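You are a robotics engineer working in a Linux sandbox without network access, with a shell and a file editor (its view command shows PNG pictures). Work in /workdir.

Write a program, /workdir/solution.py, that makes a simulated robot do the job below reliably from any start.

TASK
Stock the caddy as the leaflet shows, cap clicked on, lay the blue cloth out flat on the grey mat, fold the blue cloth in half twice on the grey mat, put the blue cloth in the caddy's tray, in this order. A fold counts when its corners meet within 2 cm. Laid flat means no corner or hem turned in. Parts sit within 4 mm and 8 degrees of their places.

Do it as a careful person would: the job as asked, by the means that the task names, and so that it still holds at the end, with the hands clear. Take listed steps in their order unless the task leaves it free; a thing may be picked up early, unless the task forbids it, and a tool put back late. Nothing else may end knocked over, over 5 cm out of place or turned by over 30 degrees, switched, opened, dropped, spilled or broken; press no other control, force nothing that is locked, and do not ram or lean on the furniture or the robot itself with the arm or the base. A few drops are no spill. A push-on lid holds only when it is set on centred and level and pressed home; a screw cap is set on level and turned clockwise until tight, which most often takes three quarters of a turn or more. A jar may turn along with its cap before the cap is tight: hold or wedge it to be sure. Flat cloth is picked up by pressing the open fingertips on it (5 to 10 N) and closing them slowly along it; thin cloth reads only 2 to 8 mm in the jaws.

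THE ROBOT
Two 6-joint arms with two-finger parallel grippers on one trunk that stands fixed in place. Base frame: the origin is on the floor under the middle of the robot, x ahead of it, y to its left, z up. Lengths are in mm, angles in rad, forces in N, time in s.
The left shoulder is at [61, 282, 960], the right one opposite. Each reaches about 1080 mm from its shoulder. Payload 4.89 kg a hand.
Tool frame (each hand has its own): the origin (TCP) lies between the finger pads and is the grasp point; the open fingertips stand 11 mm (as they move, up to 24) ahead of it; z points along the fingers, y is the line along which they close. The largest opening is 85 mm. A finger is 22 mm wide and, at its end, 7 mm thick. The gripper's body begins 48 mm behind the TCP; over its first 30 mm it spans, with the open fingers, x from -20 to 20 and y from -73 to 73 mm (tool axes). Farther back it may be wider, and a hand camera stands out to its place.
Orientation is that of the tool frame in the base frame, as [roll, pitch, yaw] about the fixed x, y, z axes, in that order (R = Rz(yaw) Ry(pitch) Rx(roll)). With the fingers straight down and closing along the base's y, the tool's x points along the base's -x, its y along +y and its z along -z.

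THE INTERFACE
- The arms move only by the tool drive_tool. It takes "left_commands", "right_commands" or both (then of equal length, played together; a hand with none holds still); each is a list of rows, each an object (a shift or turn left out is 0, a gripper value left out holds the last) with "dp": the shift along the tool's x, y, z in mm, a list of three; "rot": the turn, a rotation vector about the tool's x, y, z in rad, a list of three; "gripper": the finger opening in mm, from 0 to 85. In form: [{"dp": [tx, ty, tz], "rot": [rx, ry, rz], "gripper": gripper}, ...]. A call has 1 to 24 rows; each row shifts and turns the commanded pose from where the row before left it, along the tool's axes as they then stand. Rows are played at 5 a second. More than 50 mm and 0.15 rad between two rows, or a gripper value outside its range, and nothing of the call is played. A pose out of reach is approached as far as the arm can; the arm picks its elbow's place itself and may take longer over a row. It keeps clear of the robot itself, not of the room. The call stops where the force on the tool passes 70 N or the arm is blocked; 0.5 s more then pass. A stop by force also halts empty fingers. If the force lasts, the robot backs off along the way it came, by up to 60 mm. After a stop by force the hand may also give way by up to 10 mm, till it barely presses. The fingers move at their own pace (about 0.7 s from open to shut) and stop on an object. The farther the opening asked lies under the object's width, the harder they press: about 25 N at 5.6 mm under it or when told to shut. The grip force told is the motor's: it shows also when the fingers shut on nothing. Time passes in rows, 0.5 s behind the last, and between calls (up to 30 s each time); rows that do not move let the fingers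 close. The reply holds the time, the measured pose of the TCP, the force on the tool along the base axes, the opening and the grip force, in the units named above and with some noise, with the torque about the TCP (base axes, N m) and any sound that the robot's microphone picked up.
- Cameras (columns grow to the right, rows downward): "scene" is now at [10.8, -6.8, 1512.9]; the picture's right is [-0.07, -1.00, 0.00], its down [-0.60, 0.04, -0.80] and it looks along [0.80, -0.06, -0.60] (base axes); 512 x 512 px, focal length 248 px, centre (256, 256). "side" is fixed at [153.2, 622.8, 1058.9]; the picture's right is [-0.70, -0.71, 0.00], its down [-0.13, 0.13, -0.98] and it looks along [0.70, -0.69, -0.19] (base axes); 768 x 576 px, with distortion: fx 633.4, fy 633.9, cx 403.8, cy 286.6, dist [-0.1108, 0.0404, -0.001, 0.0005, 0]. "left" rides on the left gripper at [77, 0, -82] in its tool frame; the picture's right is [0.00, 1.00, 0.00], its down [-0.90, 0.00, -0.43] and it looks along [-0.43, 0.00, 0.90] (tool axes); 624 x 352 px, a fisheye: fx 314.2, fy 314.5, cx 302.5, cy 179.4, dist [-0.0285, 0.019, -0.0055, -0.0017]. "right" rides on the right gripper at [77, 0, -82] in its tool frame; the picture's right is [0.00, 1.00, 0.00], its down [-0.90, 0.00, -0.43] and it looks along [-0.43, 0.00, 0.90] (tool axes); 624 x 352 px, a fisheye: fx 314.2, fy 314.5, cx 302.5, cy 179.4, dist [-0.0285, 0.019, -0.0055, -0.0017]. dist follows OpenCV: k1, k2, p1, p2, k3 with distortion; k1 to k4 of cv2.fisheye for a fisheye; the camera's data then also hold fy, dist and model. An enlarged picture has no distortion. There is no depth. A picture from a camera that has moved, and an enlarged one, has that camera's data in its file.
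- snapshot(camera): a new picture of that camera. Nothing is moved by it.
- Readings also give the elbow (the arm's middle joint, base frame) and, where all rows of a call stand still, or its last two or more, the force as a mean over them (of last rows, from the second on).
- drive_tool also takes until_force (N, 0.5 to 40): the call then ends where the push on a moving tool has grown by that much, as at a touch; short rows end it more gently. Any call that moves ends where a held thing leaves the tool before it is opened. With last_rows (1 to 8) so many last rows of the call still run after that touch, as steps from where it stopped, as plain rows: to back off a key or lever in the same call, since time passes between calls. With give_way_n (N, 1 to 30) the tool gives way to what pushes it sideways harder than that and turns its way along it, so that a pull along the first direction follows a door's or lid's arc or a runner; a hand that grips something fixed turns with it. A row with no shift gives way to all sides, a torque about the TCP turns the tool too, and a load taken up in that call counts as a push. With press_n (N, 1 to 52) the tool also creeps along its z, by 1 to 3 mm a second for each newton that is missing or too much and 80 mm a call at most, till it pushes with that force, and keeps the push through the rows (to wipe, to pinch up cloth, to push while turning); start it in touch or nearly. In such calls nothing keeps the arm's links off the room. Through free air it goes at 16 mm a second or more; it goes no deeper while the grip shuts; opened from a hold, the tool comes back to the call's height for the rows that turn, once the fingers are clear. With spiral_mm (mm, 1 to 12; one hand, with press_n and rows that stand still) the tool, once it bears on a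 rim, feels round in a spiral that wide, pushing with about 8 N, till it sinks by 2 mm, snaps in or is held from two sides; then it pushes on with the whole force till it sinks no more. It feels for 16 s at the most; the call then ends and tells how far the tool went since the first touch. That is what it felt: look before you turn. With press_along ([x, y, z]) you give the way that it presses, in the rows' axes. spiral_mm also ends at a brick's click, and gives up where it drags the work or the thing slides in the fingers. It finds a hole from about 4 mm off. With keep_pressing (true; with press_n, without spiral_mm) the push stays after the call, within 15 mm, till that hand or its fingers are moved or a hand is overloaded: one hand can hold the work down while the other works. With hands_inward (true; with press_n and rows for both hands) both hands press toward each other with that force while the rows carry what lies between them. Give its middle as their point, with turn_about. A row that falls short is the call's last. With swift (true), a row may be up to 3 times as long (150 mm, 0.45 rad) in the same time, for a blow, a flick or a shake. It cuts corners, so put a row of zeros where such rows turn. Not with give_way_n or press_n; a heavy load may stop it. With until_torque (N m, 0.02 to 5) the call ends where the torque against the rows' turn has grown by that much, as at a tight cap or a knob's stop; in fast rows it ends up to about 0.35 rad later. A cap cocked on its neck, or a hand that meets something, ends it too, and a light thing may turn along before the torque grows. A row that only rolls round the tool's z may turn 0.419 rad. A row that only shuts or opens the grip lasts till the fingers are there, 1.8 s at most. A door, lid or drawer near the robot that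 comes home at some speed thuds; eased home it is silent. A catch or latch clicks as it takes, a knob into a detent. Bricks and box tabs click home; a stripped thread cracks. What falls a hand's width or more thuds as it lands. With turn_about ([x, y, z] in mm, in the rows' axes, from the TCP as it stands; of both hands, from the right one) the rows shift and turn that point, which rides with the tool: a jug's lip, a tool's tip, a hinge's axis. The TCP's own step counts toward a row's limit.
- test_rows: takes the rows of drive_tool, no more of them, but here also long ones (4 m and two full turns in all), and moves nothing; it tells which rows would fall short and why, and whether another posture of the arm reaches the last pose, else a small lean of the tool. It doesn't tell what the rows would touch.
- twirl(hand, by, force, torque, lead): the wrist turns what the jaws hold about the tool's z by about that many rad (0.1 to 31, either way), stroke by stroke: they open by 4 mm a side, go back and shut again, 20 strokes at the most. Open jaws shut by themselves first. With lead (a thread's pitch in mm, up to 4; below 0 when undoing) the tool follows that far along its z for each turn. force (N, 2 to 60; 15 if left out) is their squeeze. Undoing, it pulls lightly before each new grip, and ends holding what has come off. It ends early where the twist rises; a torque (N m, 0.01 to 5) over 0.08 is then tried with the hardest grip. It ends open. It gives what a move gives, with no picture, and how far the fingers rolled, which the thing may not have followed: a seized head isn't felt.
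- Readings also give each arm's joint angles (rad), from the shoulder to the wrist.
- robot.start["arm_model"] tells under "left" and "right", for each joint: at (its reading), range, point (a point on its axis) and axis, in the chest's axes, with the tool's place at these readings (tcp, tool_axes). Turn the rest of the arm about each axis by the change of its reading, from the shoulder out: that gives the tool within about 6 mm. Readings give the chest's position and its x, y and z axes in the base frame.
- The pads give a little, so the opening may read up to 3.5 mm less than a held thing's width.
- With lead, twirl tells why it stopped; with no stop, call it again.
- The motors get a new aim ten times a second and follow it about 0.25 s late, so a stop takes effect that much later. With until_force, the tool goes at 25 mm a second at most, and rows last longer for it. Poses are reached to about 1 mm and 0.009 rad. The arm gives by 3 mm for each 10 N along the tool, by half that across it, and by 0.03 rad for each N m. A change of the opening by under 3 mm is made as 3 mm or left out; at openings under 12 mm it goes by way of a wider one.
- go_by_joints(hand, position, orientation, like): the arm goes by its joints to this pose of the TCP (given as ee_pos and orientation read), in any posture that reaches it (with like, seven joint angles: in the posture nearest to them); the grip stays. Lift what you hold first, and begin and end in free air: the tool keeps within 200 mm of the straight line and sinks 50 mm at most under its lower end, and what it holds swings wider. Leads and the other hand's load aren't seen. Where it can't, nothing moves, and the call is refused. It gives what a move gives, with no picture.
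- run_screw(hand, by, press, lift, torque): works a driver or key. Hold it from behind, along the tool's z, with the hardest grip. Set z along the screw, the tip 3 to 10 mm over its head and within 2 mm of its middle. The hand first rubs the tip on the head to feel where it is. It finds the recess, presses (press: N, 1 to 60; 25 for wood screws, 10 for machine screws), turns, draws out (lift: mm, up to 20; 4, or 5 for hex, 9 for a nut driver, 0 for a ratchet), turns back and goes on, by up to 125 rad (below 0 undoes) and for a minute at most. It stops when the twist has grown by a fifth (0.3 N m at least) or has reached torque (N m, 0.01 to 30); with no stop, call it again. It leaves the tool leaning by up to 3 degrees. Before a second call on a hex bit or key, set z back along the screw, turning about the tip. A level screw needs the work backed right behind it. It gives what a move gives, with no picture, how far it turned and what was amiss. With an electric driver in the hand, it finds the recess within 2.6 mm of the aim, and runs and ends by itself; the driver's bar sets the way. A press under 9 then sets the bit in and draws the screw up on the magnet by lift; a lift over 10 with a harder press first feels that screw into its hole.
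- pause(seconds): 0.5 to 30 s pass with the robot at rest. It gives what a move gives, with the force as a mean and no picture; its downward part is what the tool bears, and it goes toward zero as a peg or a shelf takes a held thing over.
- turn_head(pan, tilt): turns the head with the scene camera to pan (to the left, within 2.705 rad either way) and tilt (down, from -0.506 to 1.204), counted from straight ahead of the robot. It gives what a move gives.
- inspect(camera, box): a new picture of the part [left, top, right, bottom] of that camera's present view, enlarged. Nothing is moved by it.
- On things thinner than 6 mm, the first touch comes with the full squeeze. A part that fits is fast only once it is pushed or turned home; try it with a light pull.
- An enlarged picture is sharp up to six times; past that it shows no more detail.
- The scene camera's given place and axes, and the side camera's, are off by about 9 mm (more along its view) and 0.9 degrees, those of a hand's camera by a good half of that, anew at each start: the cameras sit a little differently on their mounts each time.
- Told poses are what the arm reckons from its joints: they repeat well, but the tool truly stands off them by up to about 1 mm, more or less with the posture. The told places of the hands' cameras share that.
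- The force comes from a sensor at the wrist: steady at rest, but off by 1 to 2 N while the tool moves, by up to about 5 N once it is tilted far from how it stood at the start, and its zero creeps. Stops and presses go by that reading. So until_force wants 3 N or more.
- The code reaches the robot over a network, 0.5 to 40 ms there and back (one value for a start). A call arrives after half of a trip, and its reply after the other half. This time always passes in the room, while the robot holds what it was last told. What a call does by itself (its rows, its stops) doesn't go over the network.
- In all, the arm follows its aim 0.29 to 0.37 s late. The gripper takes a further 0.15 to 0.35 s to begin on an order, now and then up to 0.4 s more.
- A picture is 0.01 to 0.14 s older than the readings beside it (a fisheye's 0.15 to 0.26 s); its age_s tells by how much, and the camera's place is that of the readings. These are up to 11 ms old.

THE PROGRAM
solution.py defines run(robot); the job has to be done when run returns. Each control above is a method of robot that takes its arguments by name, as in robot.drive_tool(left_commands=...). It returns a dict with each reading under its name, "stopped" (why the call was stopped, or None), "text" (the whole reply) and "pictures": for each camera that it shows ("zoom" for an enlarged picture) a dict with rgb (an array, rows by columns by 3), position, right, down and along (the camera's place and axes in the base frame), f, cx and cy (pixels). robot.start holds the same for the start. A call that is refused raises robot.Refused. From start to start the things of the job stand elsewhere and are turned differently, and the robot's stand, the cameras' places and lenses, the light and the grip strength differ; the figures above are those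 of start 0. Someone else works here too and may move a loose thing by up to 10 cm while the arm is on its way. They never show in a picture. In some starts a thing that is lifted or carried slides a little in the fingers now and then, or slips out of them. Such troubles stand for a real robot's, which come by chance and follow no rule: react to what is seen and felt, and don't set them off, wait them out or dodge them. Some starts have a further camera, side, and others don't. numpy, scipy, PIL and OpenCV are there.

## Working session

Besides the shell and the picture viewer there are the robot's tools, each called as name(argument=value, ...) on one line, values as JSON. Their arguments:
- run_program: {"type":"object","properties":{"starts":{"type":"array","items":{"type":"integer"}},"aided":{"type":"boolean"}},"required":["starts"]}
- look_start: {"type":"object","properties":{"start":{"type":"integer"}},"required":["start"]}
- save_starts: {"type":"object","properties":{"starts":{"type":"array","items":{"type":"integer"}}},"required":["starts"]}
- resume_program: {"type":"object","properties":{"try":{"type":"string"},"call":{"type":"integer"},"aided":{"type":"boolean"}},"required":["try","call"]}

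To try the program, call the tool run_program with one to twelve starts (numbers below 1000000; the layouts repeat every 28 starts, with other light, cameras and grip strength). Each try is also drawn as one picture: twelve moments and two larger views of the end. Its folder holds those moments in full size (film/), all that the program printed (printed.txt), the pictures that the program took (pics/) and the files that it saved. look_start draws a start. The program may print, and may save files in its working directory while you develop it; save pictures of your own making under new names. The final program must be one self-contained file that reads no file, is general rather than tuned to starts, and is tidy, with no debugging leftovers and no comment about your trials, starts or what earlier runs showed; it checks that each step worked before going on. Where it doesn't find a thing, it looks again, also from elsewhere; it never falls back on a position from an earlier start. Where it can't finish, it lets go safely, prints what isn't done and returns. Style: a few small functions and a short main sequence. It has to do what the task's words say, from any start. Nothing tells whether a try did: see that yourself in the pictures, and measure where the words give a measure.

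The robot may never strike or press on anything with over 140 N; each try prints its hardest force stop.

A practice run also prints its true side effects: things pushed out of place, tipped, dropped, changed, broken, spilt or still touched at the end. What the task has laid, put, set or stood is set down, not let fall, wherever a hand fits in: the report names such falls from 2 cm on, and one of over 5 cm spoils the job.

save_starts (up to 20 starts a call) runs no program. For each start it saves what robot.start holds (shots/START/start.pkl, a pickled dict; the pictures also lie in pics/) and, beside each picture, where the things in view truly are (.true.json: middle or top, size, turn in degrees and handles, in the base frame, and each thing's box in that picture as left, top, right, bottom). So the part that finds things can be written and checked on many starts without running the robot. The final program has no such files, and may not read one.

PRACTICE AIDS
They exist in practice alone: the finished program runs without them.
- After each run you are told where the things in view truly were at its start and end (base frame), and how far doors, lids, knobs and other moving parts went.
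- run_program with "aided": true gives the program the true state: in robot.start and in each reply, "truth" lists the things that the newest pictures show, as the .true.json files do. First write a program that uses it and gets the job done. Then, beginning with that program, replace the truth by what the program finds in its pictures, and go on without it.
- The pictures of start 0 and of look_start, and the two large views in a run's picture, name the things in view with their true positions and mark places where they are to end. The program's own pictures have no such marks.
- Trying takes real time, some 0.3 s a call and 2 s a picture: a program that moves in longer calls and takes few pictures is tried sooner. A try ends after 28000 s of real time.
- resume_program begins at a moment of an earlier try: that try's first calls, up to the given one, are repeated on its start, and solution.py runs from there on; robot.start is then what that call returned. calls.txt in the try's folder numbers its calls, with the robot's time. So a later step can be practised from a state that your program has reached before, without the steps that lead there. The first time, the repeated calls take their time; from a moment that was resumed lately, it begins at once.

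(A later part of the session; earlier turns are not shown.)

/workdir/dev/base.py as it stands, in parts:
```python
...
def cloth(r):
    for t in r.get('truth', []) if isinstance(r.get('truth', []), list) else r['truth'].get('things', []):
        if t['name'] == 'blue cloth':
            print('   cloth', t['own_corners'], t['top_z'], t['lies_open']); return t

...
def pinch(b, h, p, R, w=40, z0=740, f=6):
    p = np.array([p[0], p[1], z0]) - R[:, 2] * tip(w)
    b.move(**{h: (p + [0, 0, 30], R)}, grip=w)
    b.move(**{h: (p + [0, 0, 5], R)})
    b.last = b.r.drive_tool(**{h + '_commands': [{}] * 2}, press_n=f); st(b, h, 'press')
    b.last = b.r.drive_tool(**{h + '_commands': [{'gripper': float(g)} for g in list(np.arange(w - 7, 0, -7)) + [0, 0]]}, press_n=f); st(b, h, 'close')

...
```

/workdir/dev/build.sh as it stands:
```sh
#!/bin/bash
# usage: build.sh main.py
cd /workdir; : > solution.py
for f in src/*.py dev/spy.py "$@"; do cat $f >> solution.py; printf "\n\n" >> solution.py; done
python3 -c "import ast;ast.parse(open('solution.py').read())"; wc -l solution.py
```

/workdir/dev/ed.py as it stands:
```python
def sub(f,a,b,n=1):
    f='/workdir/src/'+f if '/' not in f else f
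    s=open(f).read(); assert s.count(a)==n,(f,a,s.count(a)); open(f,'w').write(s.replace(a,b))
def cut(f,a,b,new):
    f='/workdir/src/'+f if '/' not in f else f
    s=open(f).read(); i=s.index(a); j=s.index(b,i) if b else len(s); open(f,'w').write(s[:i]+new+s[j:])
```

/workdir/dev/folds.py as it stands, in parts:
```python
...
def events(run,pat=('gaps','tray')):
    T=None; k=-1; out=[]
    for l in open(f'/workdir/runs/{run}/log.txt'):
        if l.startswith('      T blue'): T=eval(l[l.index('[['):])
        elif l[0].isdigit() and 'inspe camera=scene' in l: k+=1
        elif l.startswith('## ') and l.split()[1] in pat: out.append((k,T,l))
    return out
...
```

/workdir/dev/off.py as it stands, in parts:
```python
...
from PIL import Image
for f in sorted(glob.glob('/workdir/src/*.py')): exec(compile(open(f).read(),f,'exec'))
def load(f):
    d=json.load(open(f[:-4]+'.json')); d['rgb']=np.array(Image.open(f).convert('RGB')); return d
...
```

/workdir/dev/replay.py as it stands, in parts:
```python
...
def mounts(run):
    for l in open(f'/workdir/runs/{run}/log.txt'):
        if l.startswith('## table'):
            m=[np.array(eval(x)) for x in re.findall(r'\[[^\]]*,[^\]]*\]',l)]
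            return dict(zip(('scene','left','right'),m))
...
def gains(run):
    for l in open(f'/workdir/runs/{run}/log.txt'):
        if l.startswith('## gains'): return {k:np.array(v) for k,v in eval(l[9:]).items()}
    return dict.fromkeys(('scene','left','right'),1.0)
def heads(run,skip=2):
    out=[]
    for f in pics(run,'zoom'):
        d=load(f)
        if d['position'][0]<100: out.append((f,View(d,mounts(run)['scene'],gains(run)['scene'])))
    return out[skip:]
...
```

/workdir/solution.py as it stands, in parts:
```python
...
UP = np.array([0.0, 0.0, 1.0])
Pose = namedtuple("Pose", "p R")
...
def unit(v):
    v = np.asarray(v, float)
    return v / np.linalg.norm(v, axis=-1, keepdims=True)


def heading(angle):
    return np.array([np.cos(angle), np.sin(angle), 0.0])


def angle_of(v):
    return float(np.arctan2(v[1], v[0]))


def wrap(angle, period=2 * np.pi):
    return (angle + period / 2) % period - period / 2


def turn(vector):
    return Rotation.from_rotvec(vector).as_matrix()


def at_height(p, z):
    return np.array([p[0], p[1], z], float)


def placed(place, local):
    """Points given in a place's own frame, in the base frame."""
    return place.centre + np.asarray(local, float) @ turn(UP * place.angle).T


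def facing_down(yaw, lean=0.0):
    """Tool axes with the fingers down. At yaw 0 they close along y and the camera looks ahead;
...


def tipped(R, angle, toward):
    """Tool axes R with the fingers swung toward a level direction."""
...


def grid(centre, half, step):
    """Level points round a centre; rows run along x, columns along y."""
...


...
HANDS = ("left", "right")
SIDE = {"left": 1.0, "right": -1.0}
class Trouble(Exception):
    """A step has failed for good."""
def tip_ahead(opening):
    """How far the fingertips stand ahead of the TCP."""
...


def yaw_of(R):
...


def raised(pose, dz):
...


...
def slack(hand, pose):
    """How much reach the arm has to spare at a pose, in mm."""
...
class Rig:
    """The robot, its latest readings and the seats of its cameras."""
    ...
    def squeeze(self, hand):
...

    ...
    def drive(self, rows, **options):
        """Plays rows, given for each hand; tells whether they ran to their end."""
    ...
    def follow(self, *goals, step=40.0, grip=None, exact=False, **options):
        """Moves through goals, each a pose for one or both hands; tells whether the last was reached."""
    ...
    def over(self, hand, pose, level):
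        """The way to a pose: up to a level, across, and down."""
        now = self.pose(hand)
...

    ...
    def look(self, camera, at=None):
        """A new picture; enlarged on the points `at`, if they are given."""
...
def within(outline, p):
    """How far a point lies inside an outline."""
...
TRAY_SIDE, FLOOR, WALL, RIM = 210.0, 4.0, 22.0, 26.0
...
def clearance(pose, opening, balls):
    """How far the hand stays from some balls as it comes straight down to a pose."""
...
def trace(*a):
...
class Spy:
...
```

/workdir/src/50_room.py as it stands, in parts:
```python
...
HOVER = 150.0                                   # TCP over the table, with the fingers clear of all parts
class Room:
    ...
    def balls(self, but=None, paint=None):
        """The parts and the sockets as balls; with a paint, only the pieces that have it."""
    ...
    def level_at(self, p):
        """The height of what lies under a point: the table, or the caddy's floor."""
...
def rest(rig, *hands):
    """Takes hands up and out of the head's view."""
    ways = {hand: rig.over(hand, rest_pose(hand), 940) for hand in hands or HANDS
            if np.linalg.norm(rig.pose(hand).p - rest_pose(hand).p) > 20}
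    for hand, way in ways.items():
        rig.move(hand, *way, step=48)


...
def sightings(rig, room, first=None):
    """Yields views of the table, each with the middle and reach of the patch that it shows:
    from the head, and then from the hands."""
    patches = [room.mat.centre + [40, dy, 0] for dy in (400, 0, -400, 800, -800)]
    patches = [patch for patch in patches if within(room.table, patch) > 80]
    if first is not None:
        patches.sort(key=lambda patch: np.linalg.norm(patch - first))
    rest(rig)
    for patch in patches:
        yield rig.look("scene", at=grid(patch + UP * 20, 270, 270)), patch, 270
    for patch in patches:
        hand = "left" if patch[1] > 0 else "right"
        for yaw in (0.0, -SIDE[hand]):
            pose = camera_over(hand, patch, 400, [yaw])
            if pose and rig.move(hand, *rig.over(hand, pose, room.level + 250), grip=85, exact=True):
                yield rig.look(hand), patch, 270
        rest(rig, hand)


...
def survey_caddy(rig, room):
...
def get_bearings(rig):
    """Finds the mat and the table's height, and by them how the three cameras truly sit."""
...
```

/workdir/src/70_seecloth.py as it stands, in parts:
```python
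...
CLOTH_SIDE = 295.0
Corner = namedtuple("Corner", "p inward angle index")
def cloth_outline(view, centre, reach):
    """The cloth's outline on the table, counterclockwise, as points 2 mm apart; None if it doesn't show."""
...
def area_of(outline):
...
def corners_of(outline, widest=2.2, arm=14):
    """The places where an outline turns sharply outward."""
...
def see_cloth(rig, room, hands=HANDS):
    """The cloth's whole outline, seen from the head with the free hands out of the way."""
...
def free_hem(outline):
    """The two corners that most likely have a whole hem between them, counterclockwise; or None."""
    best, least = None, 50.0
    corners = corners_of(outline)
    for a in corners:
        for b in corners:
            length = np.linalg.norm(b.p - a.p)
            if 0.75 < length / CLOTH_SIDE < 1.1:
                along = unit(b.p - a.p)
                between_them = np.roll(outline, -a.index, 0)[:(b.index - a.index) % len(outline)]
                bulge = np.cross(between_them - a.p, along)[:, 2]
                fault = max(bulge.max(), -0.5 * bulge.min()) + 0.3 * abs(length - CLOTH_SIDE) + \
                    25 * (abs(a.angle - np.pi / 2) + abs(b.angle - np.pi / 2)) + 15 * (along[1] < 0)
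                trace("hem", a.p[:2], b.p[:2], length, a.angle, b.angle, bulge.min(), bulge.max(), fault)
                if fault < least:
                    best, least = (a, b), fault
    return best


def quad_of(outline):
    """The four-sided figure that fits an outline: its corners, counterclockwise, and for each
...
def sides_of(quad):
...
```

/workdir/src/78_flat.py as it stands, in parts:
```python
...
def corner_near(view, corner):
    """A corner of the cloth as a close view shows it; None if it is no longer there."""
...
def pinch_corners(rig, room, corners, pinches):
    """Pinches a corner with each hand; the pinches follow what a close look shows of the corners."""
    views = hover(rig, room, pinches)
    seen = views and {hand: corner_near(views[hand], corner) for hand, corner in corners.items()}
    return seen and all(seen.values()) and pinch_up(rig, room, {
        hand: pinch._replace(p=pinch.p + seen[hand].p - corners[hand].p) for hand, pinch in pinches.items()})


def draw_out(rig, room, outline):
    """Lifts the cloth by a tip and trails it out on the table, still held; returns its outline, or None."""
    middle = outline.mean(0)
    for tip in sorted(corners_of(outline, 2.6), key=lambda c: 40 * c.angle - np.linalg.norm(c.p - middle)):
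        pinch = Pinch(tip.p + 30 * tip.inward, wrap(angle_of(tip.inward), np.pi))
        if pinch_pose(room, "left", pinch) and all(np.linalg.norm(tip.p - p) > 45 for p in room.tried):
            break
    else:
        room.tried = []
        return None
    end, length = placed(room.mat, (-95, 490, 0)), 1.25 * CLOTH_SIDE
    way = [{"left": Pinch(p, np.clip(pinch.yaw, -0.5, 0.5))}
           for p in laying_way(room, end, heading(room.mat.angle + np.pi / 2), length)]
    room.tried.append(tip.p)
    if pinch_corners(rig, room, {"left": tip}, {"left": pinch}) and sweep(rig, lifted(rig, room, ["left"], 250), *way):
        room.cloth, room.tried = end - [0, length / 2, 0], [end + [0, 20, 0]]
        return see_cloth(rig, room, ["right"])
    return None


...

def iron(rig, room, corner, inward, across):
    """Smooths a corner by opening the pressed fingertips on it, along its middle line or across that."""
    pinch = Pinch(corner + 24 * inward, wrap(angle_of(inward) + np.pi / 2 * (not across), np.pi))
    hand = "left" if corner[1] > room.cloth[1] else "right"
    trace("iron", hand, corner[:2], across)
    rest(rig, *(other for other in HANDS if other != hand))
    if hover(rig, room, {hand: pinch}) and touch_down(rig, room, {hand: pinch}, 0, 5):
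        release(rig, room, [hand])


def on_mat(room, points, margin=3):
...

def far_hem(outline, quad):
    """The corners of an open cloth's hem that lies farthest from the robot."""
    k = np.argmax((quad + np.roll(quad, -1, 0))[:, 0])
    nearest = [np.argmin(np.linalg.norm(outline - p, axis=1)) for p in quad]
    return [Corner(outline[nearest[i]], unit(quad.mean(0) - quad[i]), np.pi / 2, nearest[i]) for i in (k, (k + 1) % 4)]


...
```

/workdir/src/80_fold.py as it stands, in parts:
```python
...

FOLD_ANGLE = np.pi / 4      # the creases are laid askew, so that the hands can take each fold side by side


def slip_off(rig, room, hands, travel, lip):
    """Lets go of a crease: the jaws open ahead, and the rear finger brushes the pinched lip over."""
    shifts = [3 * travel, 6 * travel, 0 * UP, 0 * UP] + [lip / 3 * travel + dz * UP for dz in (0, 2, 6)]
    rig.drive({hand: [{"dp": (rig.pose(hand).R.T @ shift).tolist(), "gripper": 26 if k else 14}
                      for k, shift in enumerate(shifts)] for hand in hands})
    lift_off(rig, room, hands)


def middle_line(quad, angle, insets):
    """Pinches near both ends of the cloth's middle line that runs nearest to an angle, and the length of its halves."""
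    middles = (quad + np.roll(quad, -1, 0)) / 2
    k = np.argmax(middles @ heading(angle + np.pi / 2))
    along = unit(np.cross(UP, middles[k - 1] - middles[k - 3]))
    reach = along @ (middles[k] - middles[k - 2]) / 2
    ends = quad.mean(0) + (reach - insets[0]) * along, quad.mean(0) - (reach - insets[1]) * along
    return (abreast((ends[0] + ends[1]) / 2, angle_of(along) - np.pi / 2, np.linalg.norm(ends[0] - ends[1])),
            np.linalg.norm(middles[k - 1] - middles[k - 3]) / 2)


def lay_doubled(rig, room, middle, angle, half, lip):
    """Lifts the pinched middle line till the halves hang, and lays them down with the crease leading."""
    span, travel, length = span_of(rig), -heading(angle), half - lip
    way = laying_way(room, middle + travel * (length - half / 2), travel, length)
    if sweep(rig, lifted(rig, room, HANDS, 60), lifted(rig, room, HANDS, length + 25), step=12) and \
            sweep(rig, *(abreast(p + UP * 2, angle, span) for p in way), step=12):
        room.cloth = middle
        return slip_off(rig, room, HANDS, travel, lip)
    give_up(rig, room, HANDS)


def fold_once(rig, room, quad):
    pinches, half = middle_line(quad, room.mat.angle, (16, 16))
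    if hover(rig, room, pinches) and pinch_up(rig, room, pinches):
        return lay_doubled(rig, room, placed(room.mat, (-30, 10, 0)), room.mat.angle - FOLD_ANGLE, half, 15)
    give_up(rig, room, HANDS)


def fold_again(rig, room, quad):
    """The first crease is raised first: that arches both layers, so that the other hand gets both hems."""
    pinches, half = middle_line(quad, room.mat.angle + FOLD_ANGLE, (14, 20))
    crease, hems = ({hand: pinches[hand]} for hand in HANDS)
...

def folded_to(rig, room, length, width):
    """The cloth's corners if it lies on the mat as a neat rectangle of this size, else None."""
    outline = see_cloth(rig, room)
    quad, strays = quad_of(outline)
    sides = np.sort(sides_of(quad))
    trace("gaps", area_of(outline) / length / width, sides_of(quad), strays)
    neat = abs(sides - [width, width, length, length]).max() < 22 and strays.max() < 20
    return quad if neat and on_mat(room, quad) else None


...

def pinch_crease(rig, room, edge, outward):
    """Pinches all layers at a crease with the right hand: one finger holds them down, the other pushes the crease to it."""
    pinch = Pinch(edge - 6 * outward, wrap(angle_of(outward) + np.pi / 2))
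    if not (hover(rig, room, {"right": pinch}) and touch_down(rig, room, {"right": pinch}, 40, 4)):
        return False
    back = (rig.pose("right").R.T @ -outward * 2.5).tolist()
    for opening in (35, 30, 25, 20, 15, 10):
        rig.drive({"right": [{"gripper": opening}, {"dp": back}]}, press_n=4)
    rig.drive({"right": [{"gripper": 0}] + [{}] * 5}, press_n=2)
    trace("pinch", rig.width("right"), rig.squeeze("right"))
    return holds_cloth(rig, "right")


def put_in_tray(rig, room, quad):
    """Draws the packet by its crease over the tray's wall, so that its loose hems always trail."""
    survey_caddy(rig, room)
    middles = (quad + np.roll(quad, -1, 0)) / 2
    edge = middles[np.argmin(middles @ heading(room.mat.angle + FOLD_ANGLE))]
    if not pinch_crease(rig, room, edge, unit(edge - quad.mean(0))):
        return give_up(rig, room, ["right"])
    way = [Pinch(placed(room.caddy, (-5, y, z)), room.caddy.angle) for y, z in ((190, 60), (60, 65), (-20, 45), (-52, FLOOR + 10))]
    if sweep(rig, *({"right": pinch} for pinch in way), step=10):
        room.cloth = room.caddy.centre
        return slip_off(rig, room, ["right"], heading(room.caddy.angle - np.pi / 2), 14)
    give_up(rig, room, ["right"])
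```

```bash
cd /workdir; mkdir -p dev/old028; cp src/* dev/old028/; cat > src/75_cloth.py <<'E'
# ---------------------------------------------------------------- handling the cloth

# A pinch is a point for the fingertips, a yaw and a lean; the cloth's ridge between the jaws runs along heading(yaw).
Pinch = namedtuple("Pinch", "p yaw lean", defaults=[0.0])
OUTWARD = {hand: -SIDE[hand] * np.pi / 2 for hand in HANDS}     # yaws of hands side by side, with their cameras apart


def pinch_pose(room, hand, pinch, opening=30):
    """The hand's pose with its fingertips on the table at a pinch; None if that is out of reach or hemmed in."""
    for lean in pinch.lean + np.array([0, 0.1, -0.1, 0.2, -0.2, 0.3, -0.3, 0.45, -0.45][:1 if pinch.lean else 9]):
        R = facing_down(pinch.yaw, lean)
        pose = Pose(at_height(pinch.p, room.level_at(pinch.p) + 11 * abs(np.sin(lean))) - tip_ahead(opening) * R[:, 2], R)
        if slack(hand, raised(pose, 70)) > 3 and abs(pinch.yaw) < 2.65:
            return pose if clearance(pose, opening, room.balls() + room.walls) > 3 else None
    return None


def carrying_pose(hand, pinch):
    """The hand's pose with its fingertips at a pinch in the air, leaning outward as far as the reach needs."""
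    outward = unit(at_height(pinch.p - [60, 420 * SIDE[hand], 0], 0))
    for lean in np.arange(0, 1.0, 0.05):
        R = tipped(facing_down(pinch.yaw, pinch.lean), lean, outward)
        pose = Pose(pinch.p + UP * 11 * np.sin(pinch.lean) - tip_ahead(0) * R[:, 2], R)
        if slack(hand, pose) > 8:
            break
    return pose


def tip_of(rig, hand):
    pose = rig.pose(hand)
    return pose.p + tip_ahead(0) * pose.R[:, 2]


def span_of(rig):
    return np.linalg.norm((tip_of(rig, "left") - tip_of(rig, "right"))[:2])


def abreast(middle, angle, span):
    """Pinches for both hands, a span apart on a line turned from the y axis by an angle, their ridges along it."""
    return {hand: Pinch(middle + SIDE[hand] * span / 2 * heading(angle + np.pi / 2), OUTWARD[hand] + angle) for hand in HANDS}


def staggered(middle, angle, span, yaw=0.0):
    """The same places for hands that lean apart, so that one may stand close behind the other."""
    return {hand: Pinch(pinch.p, OUTWARD[hand] + yaw, 0.4) for hand, pinch in abreast(middle, angle, span).items()}


def lift(rig, hands, height, step=20):
    """Takes hands straight up, as far as they reach."""
    poses = {hand: raised(rig.pose(hand), height) for hand in hands}
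    for hand, pose in poses.items():
        if slack(hand, pose) < 8:
            poses[hand] = carrying_pose(hand, Pinch(tip_of(rig, hand) + UP * height, yaw_of(pose.R)))
    return rig.follow(poses, step=step)


def hover(rig, room, pinches):
    """Brings the hands over their pinches; returns what each hand's camera sees round its pinch, or None."""
    poses = {hand: pinch_pose(room, hand, pinch) for hand, pinch in pinches.items()}
    if None in poses.values():
        return None
    ways = {hand: rig.over(hand, raised(pose, 70), room.level + HOVER) for hand, pose in poses.items()}
    rig.follow(*({hand: way[min(k, len(way) - 1)] for hand, way in ways.items()} for k in range(3)),
               grip=70, step=48, exact=True)
    return {hand: rig.look(hand, at=grid(pinch.p, 55, 55)) for hand, pinch in pinches.items()}


def touch_down(rig, room, pinches, opening, force):
    """Sets the fingertips on the cloth at pinches; tells whether they got there."""
    poses = {hand: pinch_pose(room, hand, pinch, opening) for hand, pinch in pinches.items()}
    return (None not in poses.values()
            and rig.follow({hand: raised(pose, 45) for hand, pose in poses.items()}, grip=opening, exact=True)
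            and rig.follow({hand: raised(pose, 6) for hand, pose in poses.items()}, step=12)
            and rig.drive({hand: [{}] * 10 for hand in poses}, press_n=force))


def holds_cloth(rig, *hands):
    return all(1.0 < rig.width(hand) < 16 for hand in hands) and "left the tool" not in str(rig.reading["stopped"])


def close_on(rig, hands, opening, force):
    """Closes the pressed fingertips slowly along the cloth; jaws that stay wide are eased and shut again."""
    for _ in range(3):
        rig.drive({hand: [{"gripper": float(g)} for g in (*np.arange(opening - 6, 4, -6), 0, 0)] for hand in hands},
                  press_n=force)
        rig.drive({hand: [{}] * 6 for hand in hands}, press_n=2)
        trace("pinch", {hand: (rig.width(hand), rig.squeeze(hand)) for hand in hands})
        hands, opening, force = [hand for hand in hands if rig.width(hand) > 5.5], 20, 2
        if not hands:
            break


def pinch_up(rig, room, pinches, opening=30, force=7):
    """Pinches the cloth up from the table, a second time where a hand has missed; tells whether all hold it."""
    hands = list(pinches)
    for wider in (0, 6):
        if not touch_down(rig, room, {hand: pinches[hand] for hand in hands}, opening + wider, force):
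            return False
        close_on(rig, hands, opening + wider, force)
        hands = [hand for hand in hands if not holds_cloth(rig, hand)]
        if not hands:
            return True
    return False


def sweep(rig, *stops, step=20, **options):
    """Moves the pinching hands through stops, each a pinch for each hand; tells whether they still hold the cloth."""
    there = rig.follow(*({hand: carrying_pose(hand, pinch) for hand, pinch in stop.items()} for stop in stops),
                       step=step, **options)
    return there and holds_cloth(rig, *stops[0])


def laying_way(room, end, travel, length, brush=None):
    """The way of a held edge that wipes the hanging hem back, lays the cloth down and drags it on to an end.
    The hem is wiped over the table's edge, or else brushed along the top for a given way."""
    if brush is None:
        back = next(back for back in range(0, 900, 4) if within(room.table, end - travel * back) < -40)
        wipe = (back, length + 15), (back, length - 35)
    else:
        wipe = (length + brush, length + 10), (length, length - 16)
    return [at_height(end - travel * back, room.level + height) for back, height in (*wipe, (30, 28), (0, 18), (0, 7))]


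def lift_off(rig, room, hands):
    lift(rig, hands, 45, step=15)
    lift(rig, hands, max(5, room.level + HOVER - min(rig.pose(hand).p[2] for hand in hands)), step=30)


def release(rig, room, hands):
    """Opens the hands pressed on the cloth, which smooths out their pinches, and takes them up."""
    rig.drive({hand: [{}] * 9 for hand in hands}, press_n=5)
    rig.drive({hand: [{"gripper": opening} for opening in (12, 20, 28, 36, 42)] for hand in hands}, press_n=5)
    lift_off(rig, room, hands)


def give_up(rig, room, hands):
    """Lets down on the mat whatever of the cloth the hands still hold."""
    holders = [hand for hand in hands if 1.0 < rig.width(hand) < 16]
    trace("pinch", "give up", holders)
    lift_off(rig, room, hands)
    rest(rig, *(hand for hand in HANDS if hand not in holders))
    if holders:
        room.cloth, span = placed(room.mat, (-30, 60, 0)), span_of(rig) * (len(holders) - 1)
        way = laying_way(room, room.cloth - [0, 100, 0], -heading(np.pi / 2), 330, 0)
        sweep(rig, *({hand: staggered(p, 0, span)[hand] for hand in holders} for p in way))
        release(rig, room, holders)
E
python3 - <<'E'
exec(open('/workdir/dev/ed.py').read())
cut('78_flat.py','def draw_out','def iron','''def hem_grips(outline, reach=130):
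    """The outline's tips, the likeliest true corner first, each with a point further along its edge."""
    hull, middle = cv2.convexHull(outline[:, :2].astype(np.float32)), outline.mean(0)
    grips = []
    for tip in corners_of(outline, 2.6):
        for way in (1, -1):
            ring = np.roll(outline, -tip.index, 0)[::way]
            k = np.argmax(np.linalg.norm(ring - tip.p, axis=1) > reach)
            if 8 < k < len(ring) - 9:
                inward = np.cross(UP, way * unit(ring[k + 8] - ring[k - 8]))
                fault = 40 * tip.angle - np.linalg.norm(tip.p - middle) + np.mean([within(hull, p) for p in ring[:k + 8]])
                grips.append((fault, tip, ring[k] + 12 * inward, way))
    return [grip[1:] for grip in sorted(grips, key=lambda grip: grip[0])]


def open_out(rig, room, outline):
    """Lifts the cloth by a corner and by one of its hems, so that the other hem hangs free, and lays it down so."""
    for tip, edge, way in hem_grips(outline):
        corner = tip.p + 28 * tip.inward
        left, right = sorted((corner, edge), key=lambda p: -p[1])
        angle, span = angle_of(left - right) - np.pi / 2, np.linalg.norm(left - right)
        pinches = staggered((left + right) / 2, angle, span)
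        if all(pinch_pose(room, *item) for item in pinches.items()) and \\
                all(np.linalg.norm(tip.p - p) > 45 for p in room.tried):
            break
    else:
        room.tried = []
        return
    room.tried.append(tip.p)
    hand = "left" if corner is left else "right"
    if not pinch_corners(rig, room, {hand: tip}, pinches):
        return give_up(rig, room, HANDS)
    final, span = room.mat.angle + np.copysign(1.45, angle), span_of(rig)
    travel = turn(UP * (final - angle)) @ np.cross(way * unit(edge - corner), UP)
    far = SIDE[hand] * final < 0
    room.cloth = placed(room.mat, (-40, -20, 0))
    end = placed(room.mat, (-15 if far else -95, -20, 0)) + 130 * travel
    stops = laying_way(room, end, travel, CLOTH_SIDE - 20, 60)
    start = at_height((left + right) / 2, room.level + 300)
    if lift(rig, HANDS, 200) and sweep(rig, *(staggered(start + t * (stops[0] + UP * 30 - start), angle + t * (final - angle), span)
                                              for t in (0.3, 0.6, 1)), *(staggered(p, final, span) for p in stops)):
        room.tried = []
        return release(rig, room, HANDS)
    give_up(rig, room, HANDS)


def stretch(rig, most):
    """Draws the hands apart till the hem is taut between them."""
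    way = unit(tip_of(rig, "left") - tip_of(rig, "right")) * (most - span_of(rig)) / 2
    rig.follow({hand: Pose(rig.pose(hand).p + SIDE[hand] * way, rig.pose(hand).R) for hand in HANDS}, step=1.5, until_force=3)
    trace("stretch", span_of(rig), most)


def spread(rig, room, a, b):
    """Lifts the cloth by the corners of a hem and lays it out on the mat, that hem leading."""
    corners = dict(zip(HANDS, sorted((a, b), key=lambda corner: -corner.p[1])))
    line = corners["left"].p - corners["right"].p
    angle, inward = angle_of(line) - np.pi / 2, np.cross(UP, unit(b.p - a.p))
    pinches = abreast((a.p + b.p) / 2 + 25 * inward, angle, np.linalg.norm(line) - 34)
    if pinch_corners(rig, room, corners, pinches):
        away = b.p[1] > a.p[1]
        travel = heading(room.mat.angle) * (1 if away else -1)
        room.cloth, length = placed(room.mat, (-35, 25, 0)), CLOTH_SIDE - 40
        way = laying_way(room, room.cloth + travel * (length - CLOTH_SIDE / 2), travel, length, None if away else 25)
        if lift(rig, HANDS, 150) and sweep(rig, abreast(at_height(room.cloth, way[0][2] + 30), room.mat.angle, span_of(rig))):
            stretch(rig, CLOTH_SIDE - 28)
            if sweep(rig, *(abreast(p, room.mat.angle, span_of(rig) - 2) for p in way)):
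                return release(rig, room, HANDS)
    give_up(rig, room, HANDS)


''')
sub('78_flat.py','''    """Pinches a corner with each hand; the pinches follow what a close look shows of the corners."""
    views = hover(rig, room, pinches)
    seen = views and {hand: corner_near(views[hand], corner) for hand, corner in corners.items()}
    return seen and all(seen.values()) and pinch_up(rig, room, {
        hand: pinch._replace(p=pinch.p + seen[hand].p - corners[hand].p) for hand, pinch in pinches.items()})
''','''    """Pinches the cloth with both hands; a pinch at a corner follows what a close look shows of that corner."""
    views, pinches = hover(rig, room, pinches), dict(pinches)
    for hand, corner in corners.items():
        seen = views and corner_near(views[hand], corner)
        if not seen:
            return False
        pinches[hand] = pinches[hand]._replace(p=pinches[hand].p + seen.p - corner.p)
    return pinch_up(rig, room, pinches)
''')
cut('78_flat.py','def far_hem',None,'''def outer_hem(outline, quad, way):
    """The corners of an open cloth's hem that lies farthest from the robot (way 1) or nearest to it (way -1)."""
    k = np.argmax(way * (quad + np.roll(quad, -1, 0))[:, 0])
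    nearest = [np.argmin(np.linalg.norm(outline - p, axis=1)) for p in quad]
    return [Corner(outline[nearest[i]], unit(quad.mean(0) - quad[i]), np.pi / 2, nearest[i]) for i in (k, (k + 1) % 4)]


def lay_flat(rig, room):
    """Works on the cloth till it lies open and square on the mat, with no corner turned in; returns its corners."""
    ironed, last_area, way = 0, 0.0, 1
    for _ in range(V.get("rounds", 14)):
        outline = see_cloth(rig, room)
        quad, strays = quad_of(outline)
        area, sides = area_of(outline) / CLOTH_SIDE ** 2, sides_of(quad) / CLOTH_SIDE
        trace("state", area, sides_of(quad), strays)
        squared = abs(wrap(angle_of(quad[1] - quad[0]) - room.mat.angle, np.pi / 2)) < 0.3
        in_place = area > 0.92 and sides.min() > 0.93 and squared and on_mat(room, quad)
        hem = outer_hem(outline, quad, way) if area > 0.8 else 0.4 < area and last_area + 0.1 < area and free_hem(outline)
        if in_place and strays.max() < 7:
            return quad
        if in_place and ironed < 1:
            for p in quad[strays >= 7]:
                iron(rig, room, p, unit(quad.mean(0) - p), across=ironed == 1)
            ironed += 1
        elif hem:
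            spread(rig, room, *hem)
            ironed, last_area, way = 0, area, np.sign(hem[0].p[1] - hem[1].p[1])
        else:
            open_out(rig, room, outline)
            ironed, last_area = 0, 0.0
    raise Trouble("the cloth doesn't lie flat")
''')
sub('70_seecloth.py','''            if 0.75 < length / CLOTH_SIDE < 1.1:''','''            if 0.75 < length / CLOTH_SIDE < 1.1 and abs(b.p[1] - a.p[1]) > 0.7 * length:''')
sub('70_seecloth.py',''' + 15 * (along[1] < 0)''','')
sub('50_room.py','for hand in hands or HANDS\n','for hand in hands\n')
import re,glob
for f in glob.glob('/workdir/src/*.py'):
    s=open(f).read(); open(f,'w').write(s.replace('rest(rig)','rest(rig, *HANDS)'))
cut('80_fold.py','FOLD_ANGLE','def folded_to','''def slip_off(rig, room, hands, travel, lip):
    """Lets go of a crease: the jaws open ahead, and the rear finger brushes the pinched lip over."""
    shifts = [3 * travel, 6 * travel, 0 * UP, 0 * UP] + [lip / 3 * travel + dz * UP for dz in (0, 2, 6)]
    rig.drive({hand: [{"dp": (rig.pose(hand).R.T @ shift).tolist(), "gripper": 26 if k else 14}
                      for k, shift in enumerate(shifts)] for hand in hands})
    lift_off(rig, room, hands)


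def middle_line(quad, angle):
    """The middle, direction and length of the cloth's middle line that runs nearest to an angle from the y axis,
    and the length of the halves beside it."""
    middles = (quad + np.roll(quad, -1, 0)) / 2
    k = np.argmax(middles @ heading(angle + np.pi / 2))
    across = middles[k - 1] - middles[k - 3]
    along = unit(np.cross(UP, across))
    return quad.mean(0), wrap(angle_of(along) - np.pi / 2), along @ (middles[k] - middles[k - 2]), np.linalg.norm(across) / 2


def fold_once(rig, room, quad):
    """Lifts the middle line till the halves hang, and lays them down with the crease leading."""
    middle, angle, width, half = middle_line(quad, room.mat.angle)
    pinches = abreast(middle, angle, width - 32)
    if hover(rig, room, pinches) and pinch_up(rig, room, pinches):
        span, travel, length = span_of(rig), heading(room.mat.angle), half - 15
        room.cloth = placed(room.mat, (-95, 10, 0))
        way = laying_way(room, room.cloth + travel * (length - half / 2), travel, length)
        if lift(rig, HANDS, length + 20, step=12) and sweep(rig, *(abreast(p + UP * 2, room.mat.angle, span) for p in way), step=12):
            return slip_off(rig, room, HANDS, travel, 15)
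    give_up(rig, room, HANDS)


def pinch_edges(rig, room, edges, middle, gather):
    """Pinches all layers at the cloth's edges: one finger holds them down, the other pushes the edge to it."""
    inward = {hand: unit(np.cross(UP, heading(edge.yaw))) for hand, edge in edges.items()}
    inward = {hand: way * np.sign(way @ (middle - edges[hand].p)) for hand, way in inward.items()}
    opening = gather + 14
    pinches = {hand: edge._replace(p=edge.p + (gather - opening / 2) * inward[hand]) for hand, edge in edges.items()}
    if not (hover(rig, room, pinches) and touch_down(rig, room, pinches, opening, V["press"])):
        return False
    count = int(opening / 5)
    for g in np.linspace(opening, 0, count + 1)[1:-1]:
        rig.drive({hand: [{"gripper": float(g)}, {"dp": (rig.pose(hand).R.T @ inward[hand] * opening / count / 2).tolist()}]
                   for hand in edges}, press_n=V["press"])
    close_on(rig, list(edges), 0, V["press"])
    return holds_cloth(rig, *edges)


def fold_again(rig, room, quad):
    """The same across the strip, held by its crease and by both its hems."""
    middle, angle, width, half = middle_line(quad, room.mat.angle - np.pi / 2)
    travel = -heading(room.mat.angle + np.pi / 2)
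    edges = staggered(middle - travel * V["delta"], angle, width, angle + np.pi / 2)
    if pinch_edges(rig, room, edges, middle, V["gather"]):
        span, length = span_of(rig), half - 8
        room.cloth = placed(room.mat, (-95, -40, 0))
        way = laying_way(room, room.cloth + travel * (length - half / 2), travel, length + V["delta"], 170)
        if lift(rig, HANDS, length + 35, step=12):
            rig.look("scene", at=grid(middle + UP * 80, 150, 150))
            if sweep(rig, *(staggered(p + UP * 2, room.mat.angle - np.pi / 2, span, room.mat.angle) for p in way), step=12):
                rig.look("scene", at=grid(room.cloth, 130, 130))
                rig.grip(HANDS, 30)
                return lift_off(rig, room, HANDS)
    give_up(rig, room, HANDS)


''')
cut('80_fold.py','def pinch_crease',None,'''def put_in_tray(rig, room, quad):
    """Draws the packet by its crease over the tray's wall, so that its loose hems always trail."""
    survey_caddy(rig, room)
    middles = (quad + np.roll(quad, -1, 0)) / 2
    edge = middles[np.argmin(middles[:, 1])]
    if not pinch_edges(rig, room, {"right": Pinch(edge, wrap(angle_of(edge - quad.mean(0)) + np.pi / 2))}, quad.mean(0), 26):
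        return give_up(rig, room, ["right"])
    way = [Pinch(placed(room.caddy, (-5, y, z)), room.caddy.angle) for y, z in ((190, 60), (60, 65), (-20, 45), (-52, FLOOR + 10))]
    if sweep(rig, *({"right": pinch} for pinch in way), step=10):
        room.cloth = room.caddy.centre
        return slip_off(rig, room, ["right"], heading(room.caddy.angle - np.pi / 2), 14)
    give_up(rig, room, ["right"])
''')
E
cat > /tmp/m4.py <<'E'
V = {"rounds": 7, "press": 4}
def run(robot):
    rig = Rig(Spy(robot))
    k = int(round(abs(robot.start["left_ee_pos"][0]) * 10)) % 3
    V.update(({"gather": 28, "delta": 12}, {"gather": 36, "delta": 12}, {"gather": 28, "delta": 0, "press": 7})[k])
    try:
        room = get_bearings(rig)
        trace("table", rig.mounts["scene"].round(5).tolist(), rig.mounts["left"].round(5).tolist(), rig.mounts["right"].round(5).tolist())
        trace("gains", {k: np.round(v, 3).tolist() for k, v in rig.gains.items()})
        trace("flat variant", V)
        survey_caddy(rig, room)
        room.cloth = room.mat.centre + [-50, 300, 0]
        fold_once(rig, room, lay_flat(rig, room))
        quad = folded_to(rig, room, CLOTH_SIDE, CLOTH_SIDE / 2)
        if quad is None: return
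        fold_again(rig, room, quad)
        quad = folded_to(rig, room, CLOTH_SIDE / 2, CLOTH_SIDE / 2)
        if quad is None: return
        put_in_tray(rig, room, quad)
        outline = see_cloth(rig, room); quad, strays = quad_of(outline)
        trace("tray", sides_of(quad), strays)
        print("done", rig.reading["time_s"])
    except Trouble as e:
        print("trouble", e)
E
grep -n "pinch_of\|lifted(\|FOLD_ANGLE\|rest(rig" src/*; bash dev/build.sh /tmp/m4.py; python3 -m pyflakes solution.py 2>&1 | head
cat > /tmp/t.py <<'E'
exec(open('/workdir/dev/folds.py').read().split("if __name__")[0])
for r,pat,i in (('028_start0','state',0),('028_start3','state',0),('028_start0','kite',0),('028_start3','state',1),('029_start0','state',1)):
    k,T,l=events(r,(pat,))[i]; f,v=heads(r,0)[k]
    o=cloth_outline(v,np.array([800.,100,740]),400)
    print(r,[(t.p[:2].round(),round(t.angle,2),e[:2].round(),w) for t,e,w in hem_grips(o)[:3]])
import pickle
print([(s,int(round(abs(pickle.load(open(f'/workdir/shots/{s}/start.pkl','rb'))['left_ee_pos'][0])*10))%3) for s in (1,5,8,10,12,13,14,15,16,17,18,19,21,23,24,26)])
E
python3 /tmp/t.py
```

```text
src/50_room.py:37:def rest(rig, *hands):
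src/50_room.py:63:    rest(rig, *HANDS)
src/50_room.py:72:        rest(rig, hand)
src/50_room.py:144:    rest(rig, *HANDS)
src/50_room.py:163:        rest(rig, hand)
src/60_stock.py:87:    rest(rig, *(other for other in HANDS if other != hand))
src/60_stock.py:175:    rest(rig, "left")
src/70_seecloth.py:35:        rest(rig, *hands)
src/75_cloth.py:141:    rest(rig, *(hand for hand in HANDS if hand not in holders))
src/78_flat.py:103:    rest(rig, *(other for other in HANDS if other != hand))
1629 solution.py
python3.13: No module named pyflakes
028_start0 [(array([647., 172.]), np.float64(1.64), array([777., 186.]), 1), (array([671., 145.]), np.float64(1.82), array([793., 190.]), 1), (array([845., 305.]), np.float64(1.69), array([797., 192.]), -1)]
028_start3 [(array([646., 171.]), np.float64(1.61), array([776., 186.]), 1), (array([667., 145.]), np.float64(1.83), array([790., 189.]), 1), (array([646., 171.]), np.float64(1.61), array([744., 269.]), -1)]
028_start0 [(array([795., 437.]), np.float64(1.8), array([734., 324.]), 1), (array([762., 154.]), np.float64(1.59), array([720., 271.]), -1), (array([692., 171.]), np.float64(1.76), array([727., 298.]), -1)]
028_start3 [(array([643., 200.]), np.float64(0.88), array([757., 145.]), -1), (array([ 674., -117.]), np.float64(1.34), array([760., -15.]), 1), (array([ 674., -117.]), np.float64(1.34), array([665.,  10.]), -1)]
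029_start0 [(array([ 658., -131.]), np.float64(1.85), array([ 785., -101.]), 1), (array([ 658., -131.]), np.float64(1.85), array([668.,  -3.]), -1), (array([928., -78.]), np.float64(1.96), array([799., -98.]), -1)]
[(1, 2), (5, 1), (8, 0), (10, 0), (12, 1), (13, 2), (14, 2), (15, 2), (16, 1), (17, 2), (18, 2), (19, 2), (21, 0), (23, 0), (24, 1), (26, 2)]
```

```bash
cd /workdir; python3 - <<'E'
exec(open('/workdir/dev/ed.py').read())
sub('80_fold.py','''    close_on(rig, list(edges), 0, V["press"])
''','''    rig.drive({hand: [{"gripper": 0}] + [{}] * 6 for hand in edges}, press_n=2)
    trace("pinch", {hand: (rig.width(hand), rig.squeeze(hand)) for hand in edges})
''')
E
bash dev/build.sh /tmp/m4.py
```

```text
1630 solution.py
```

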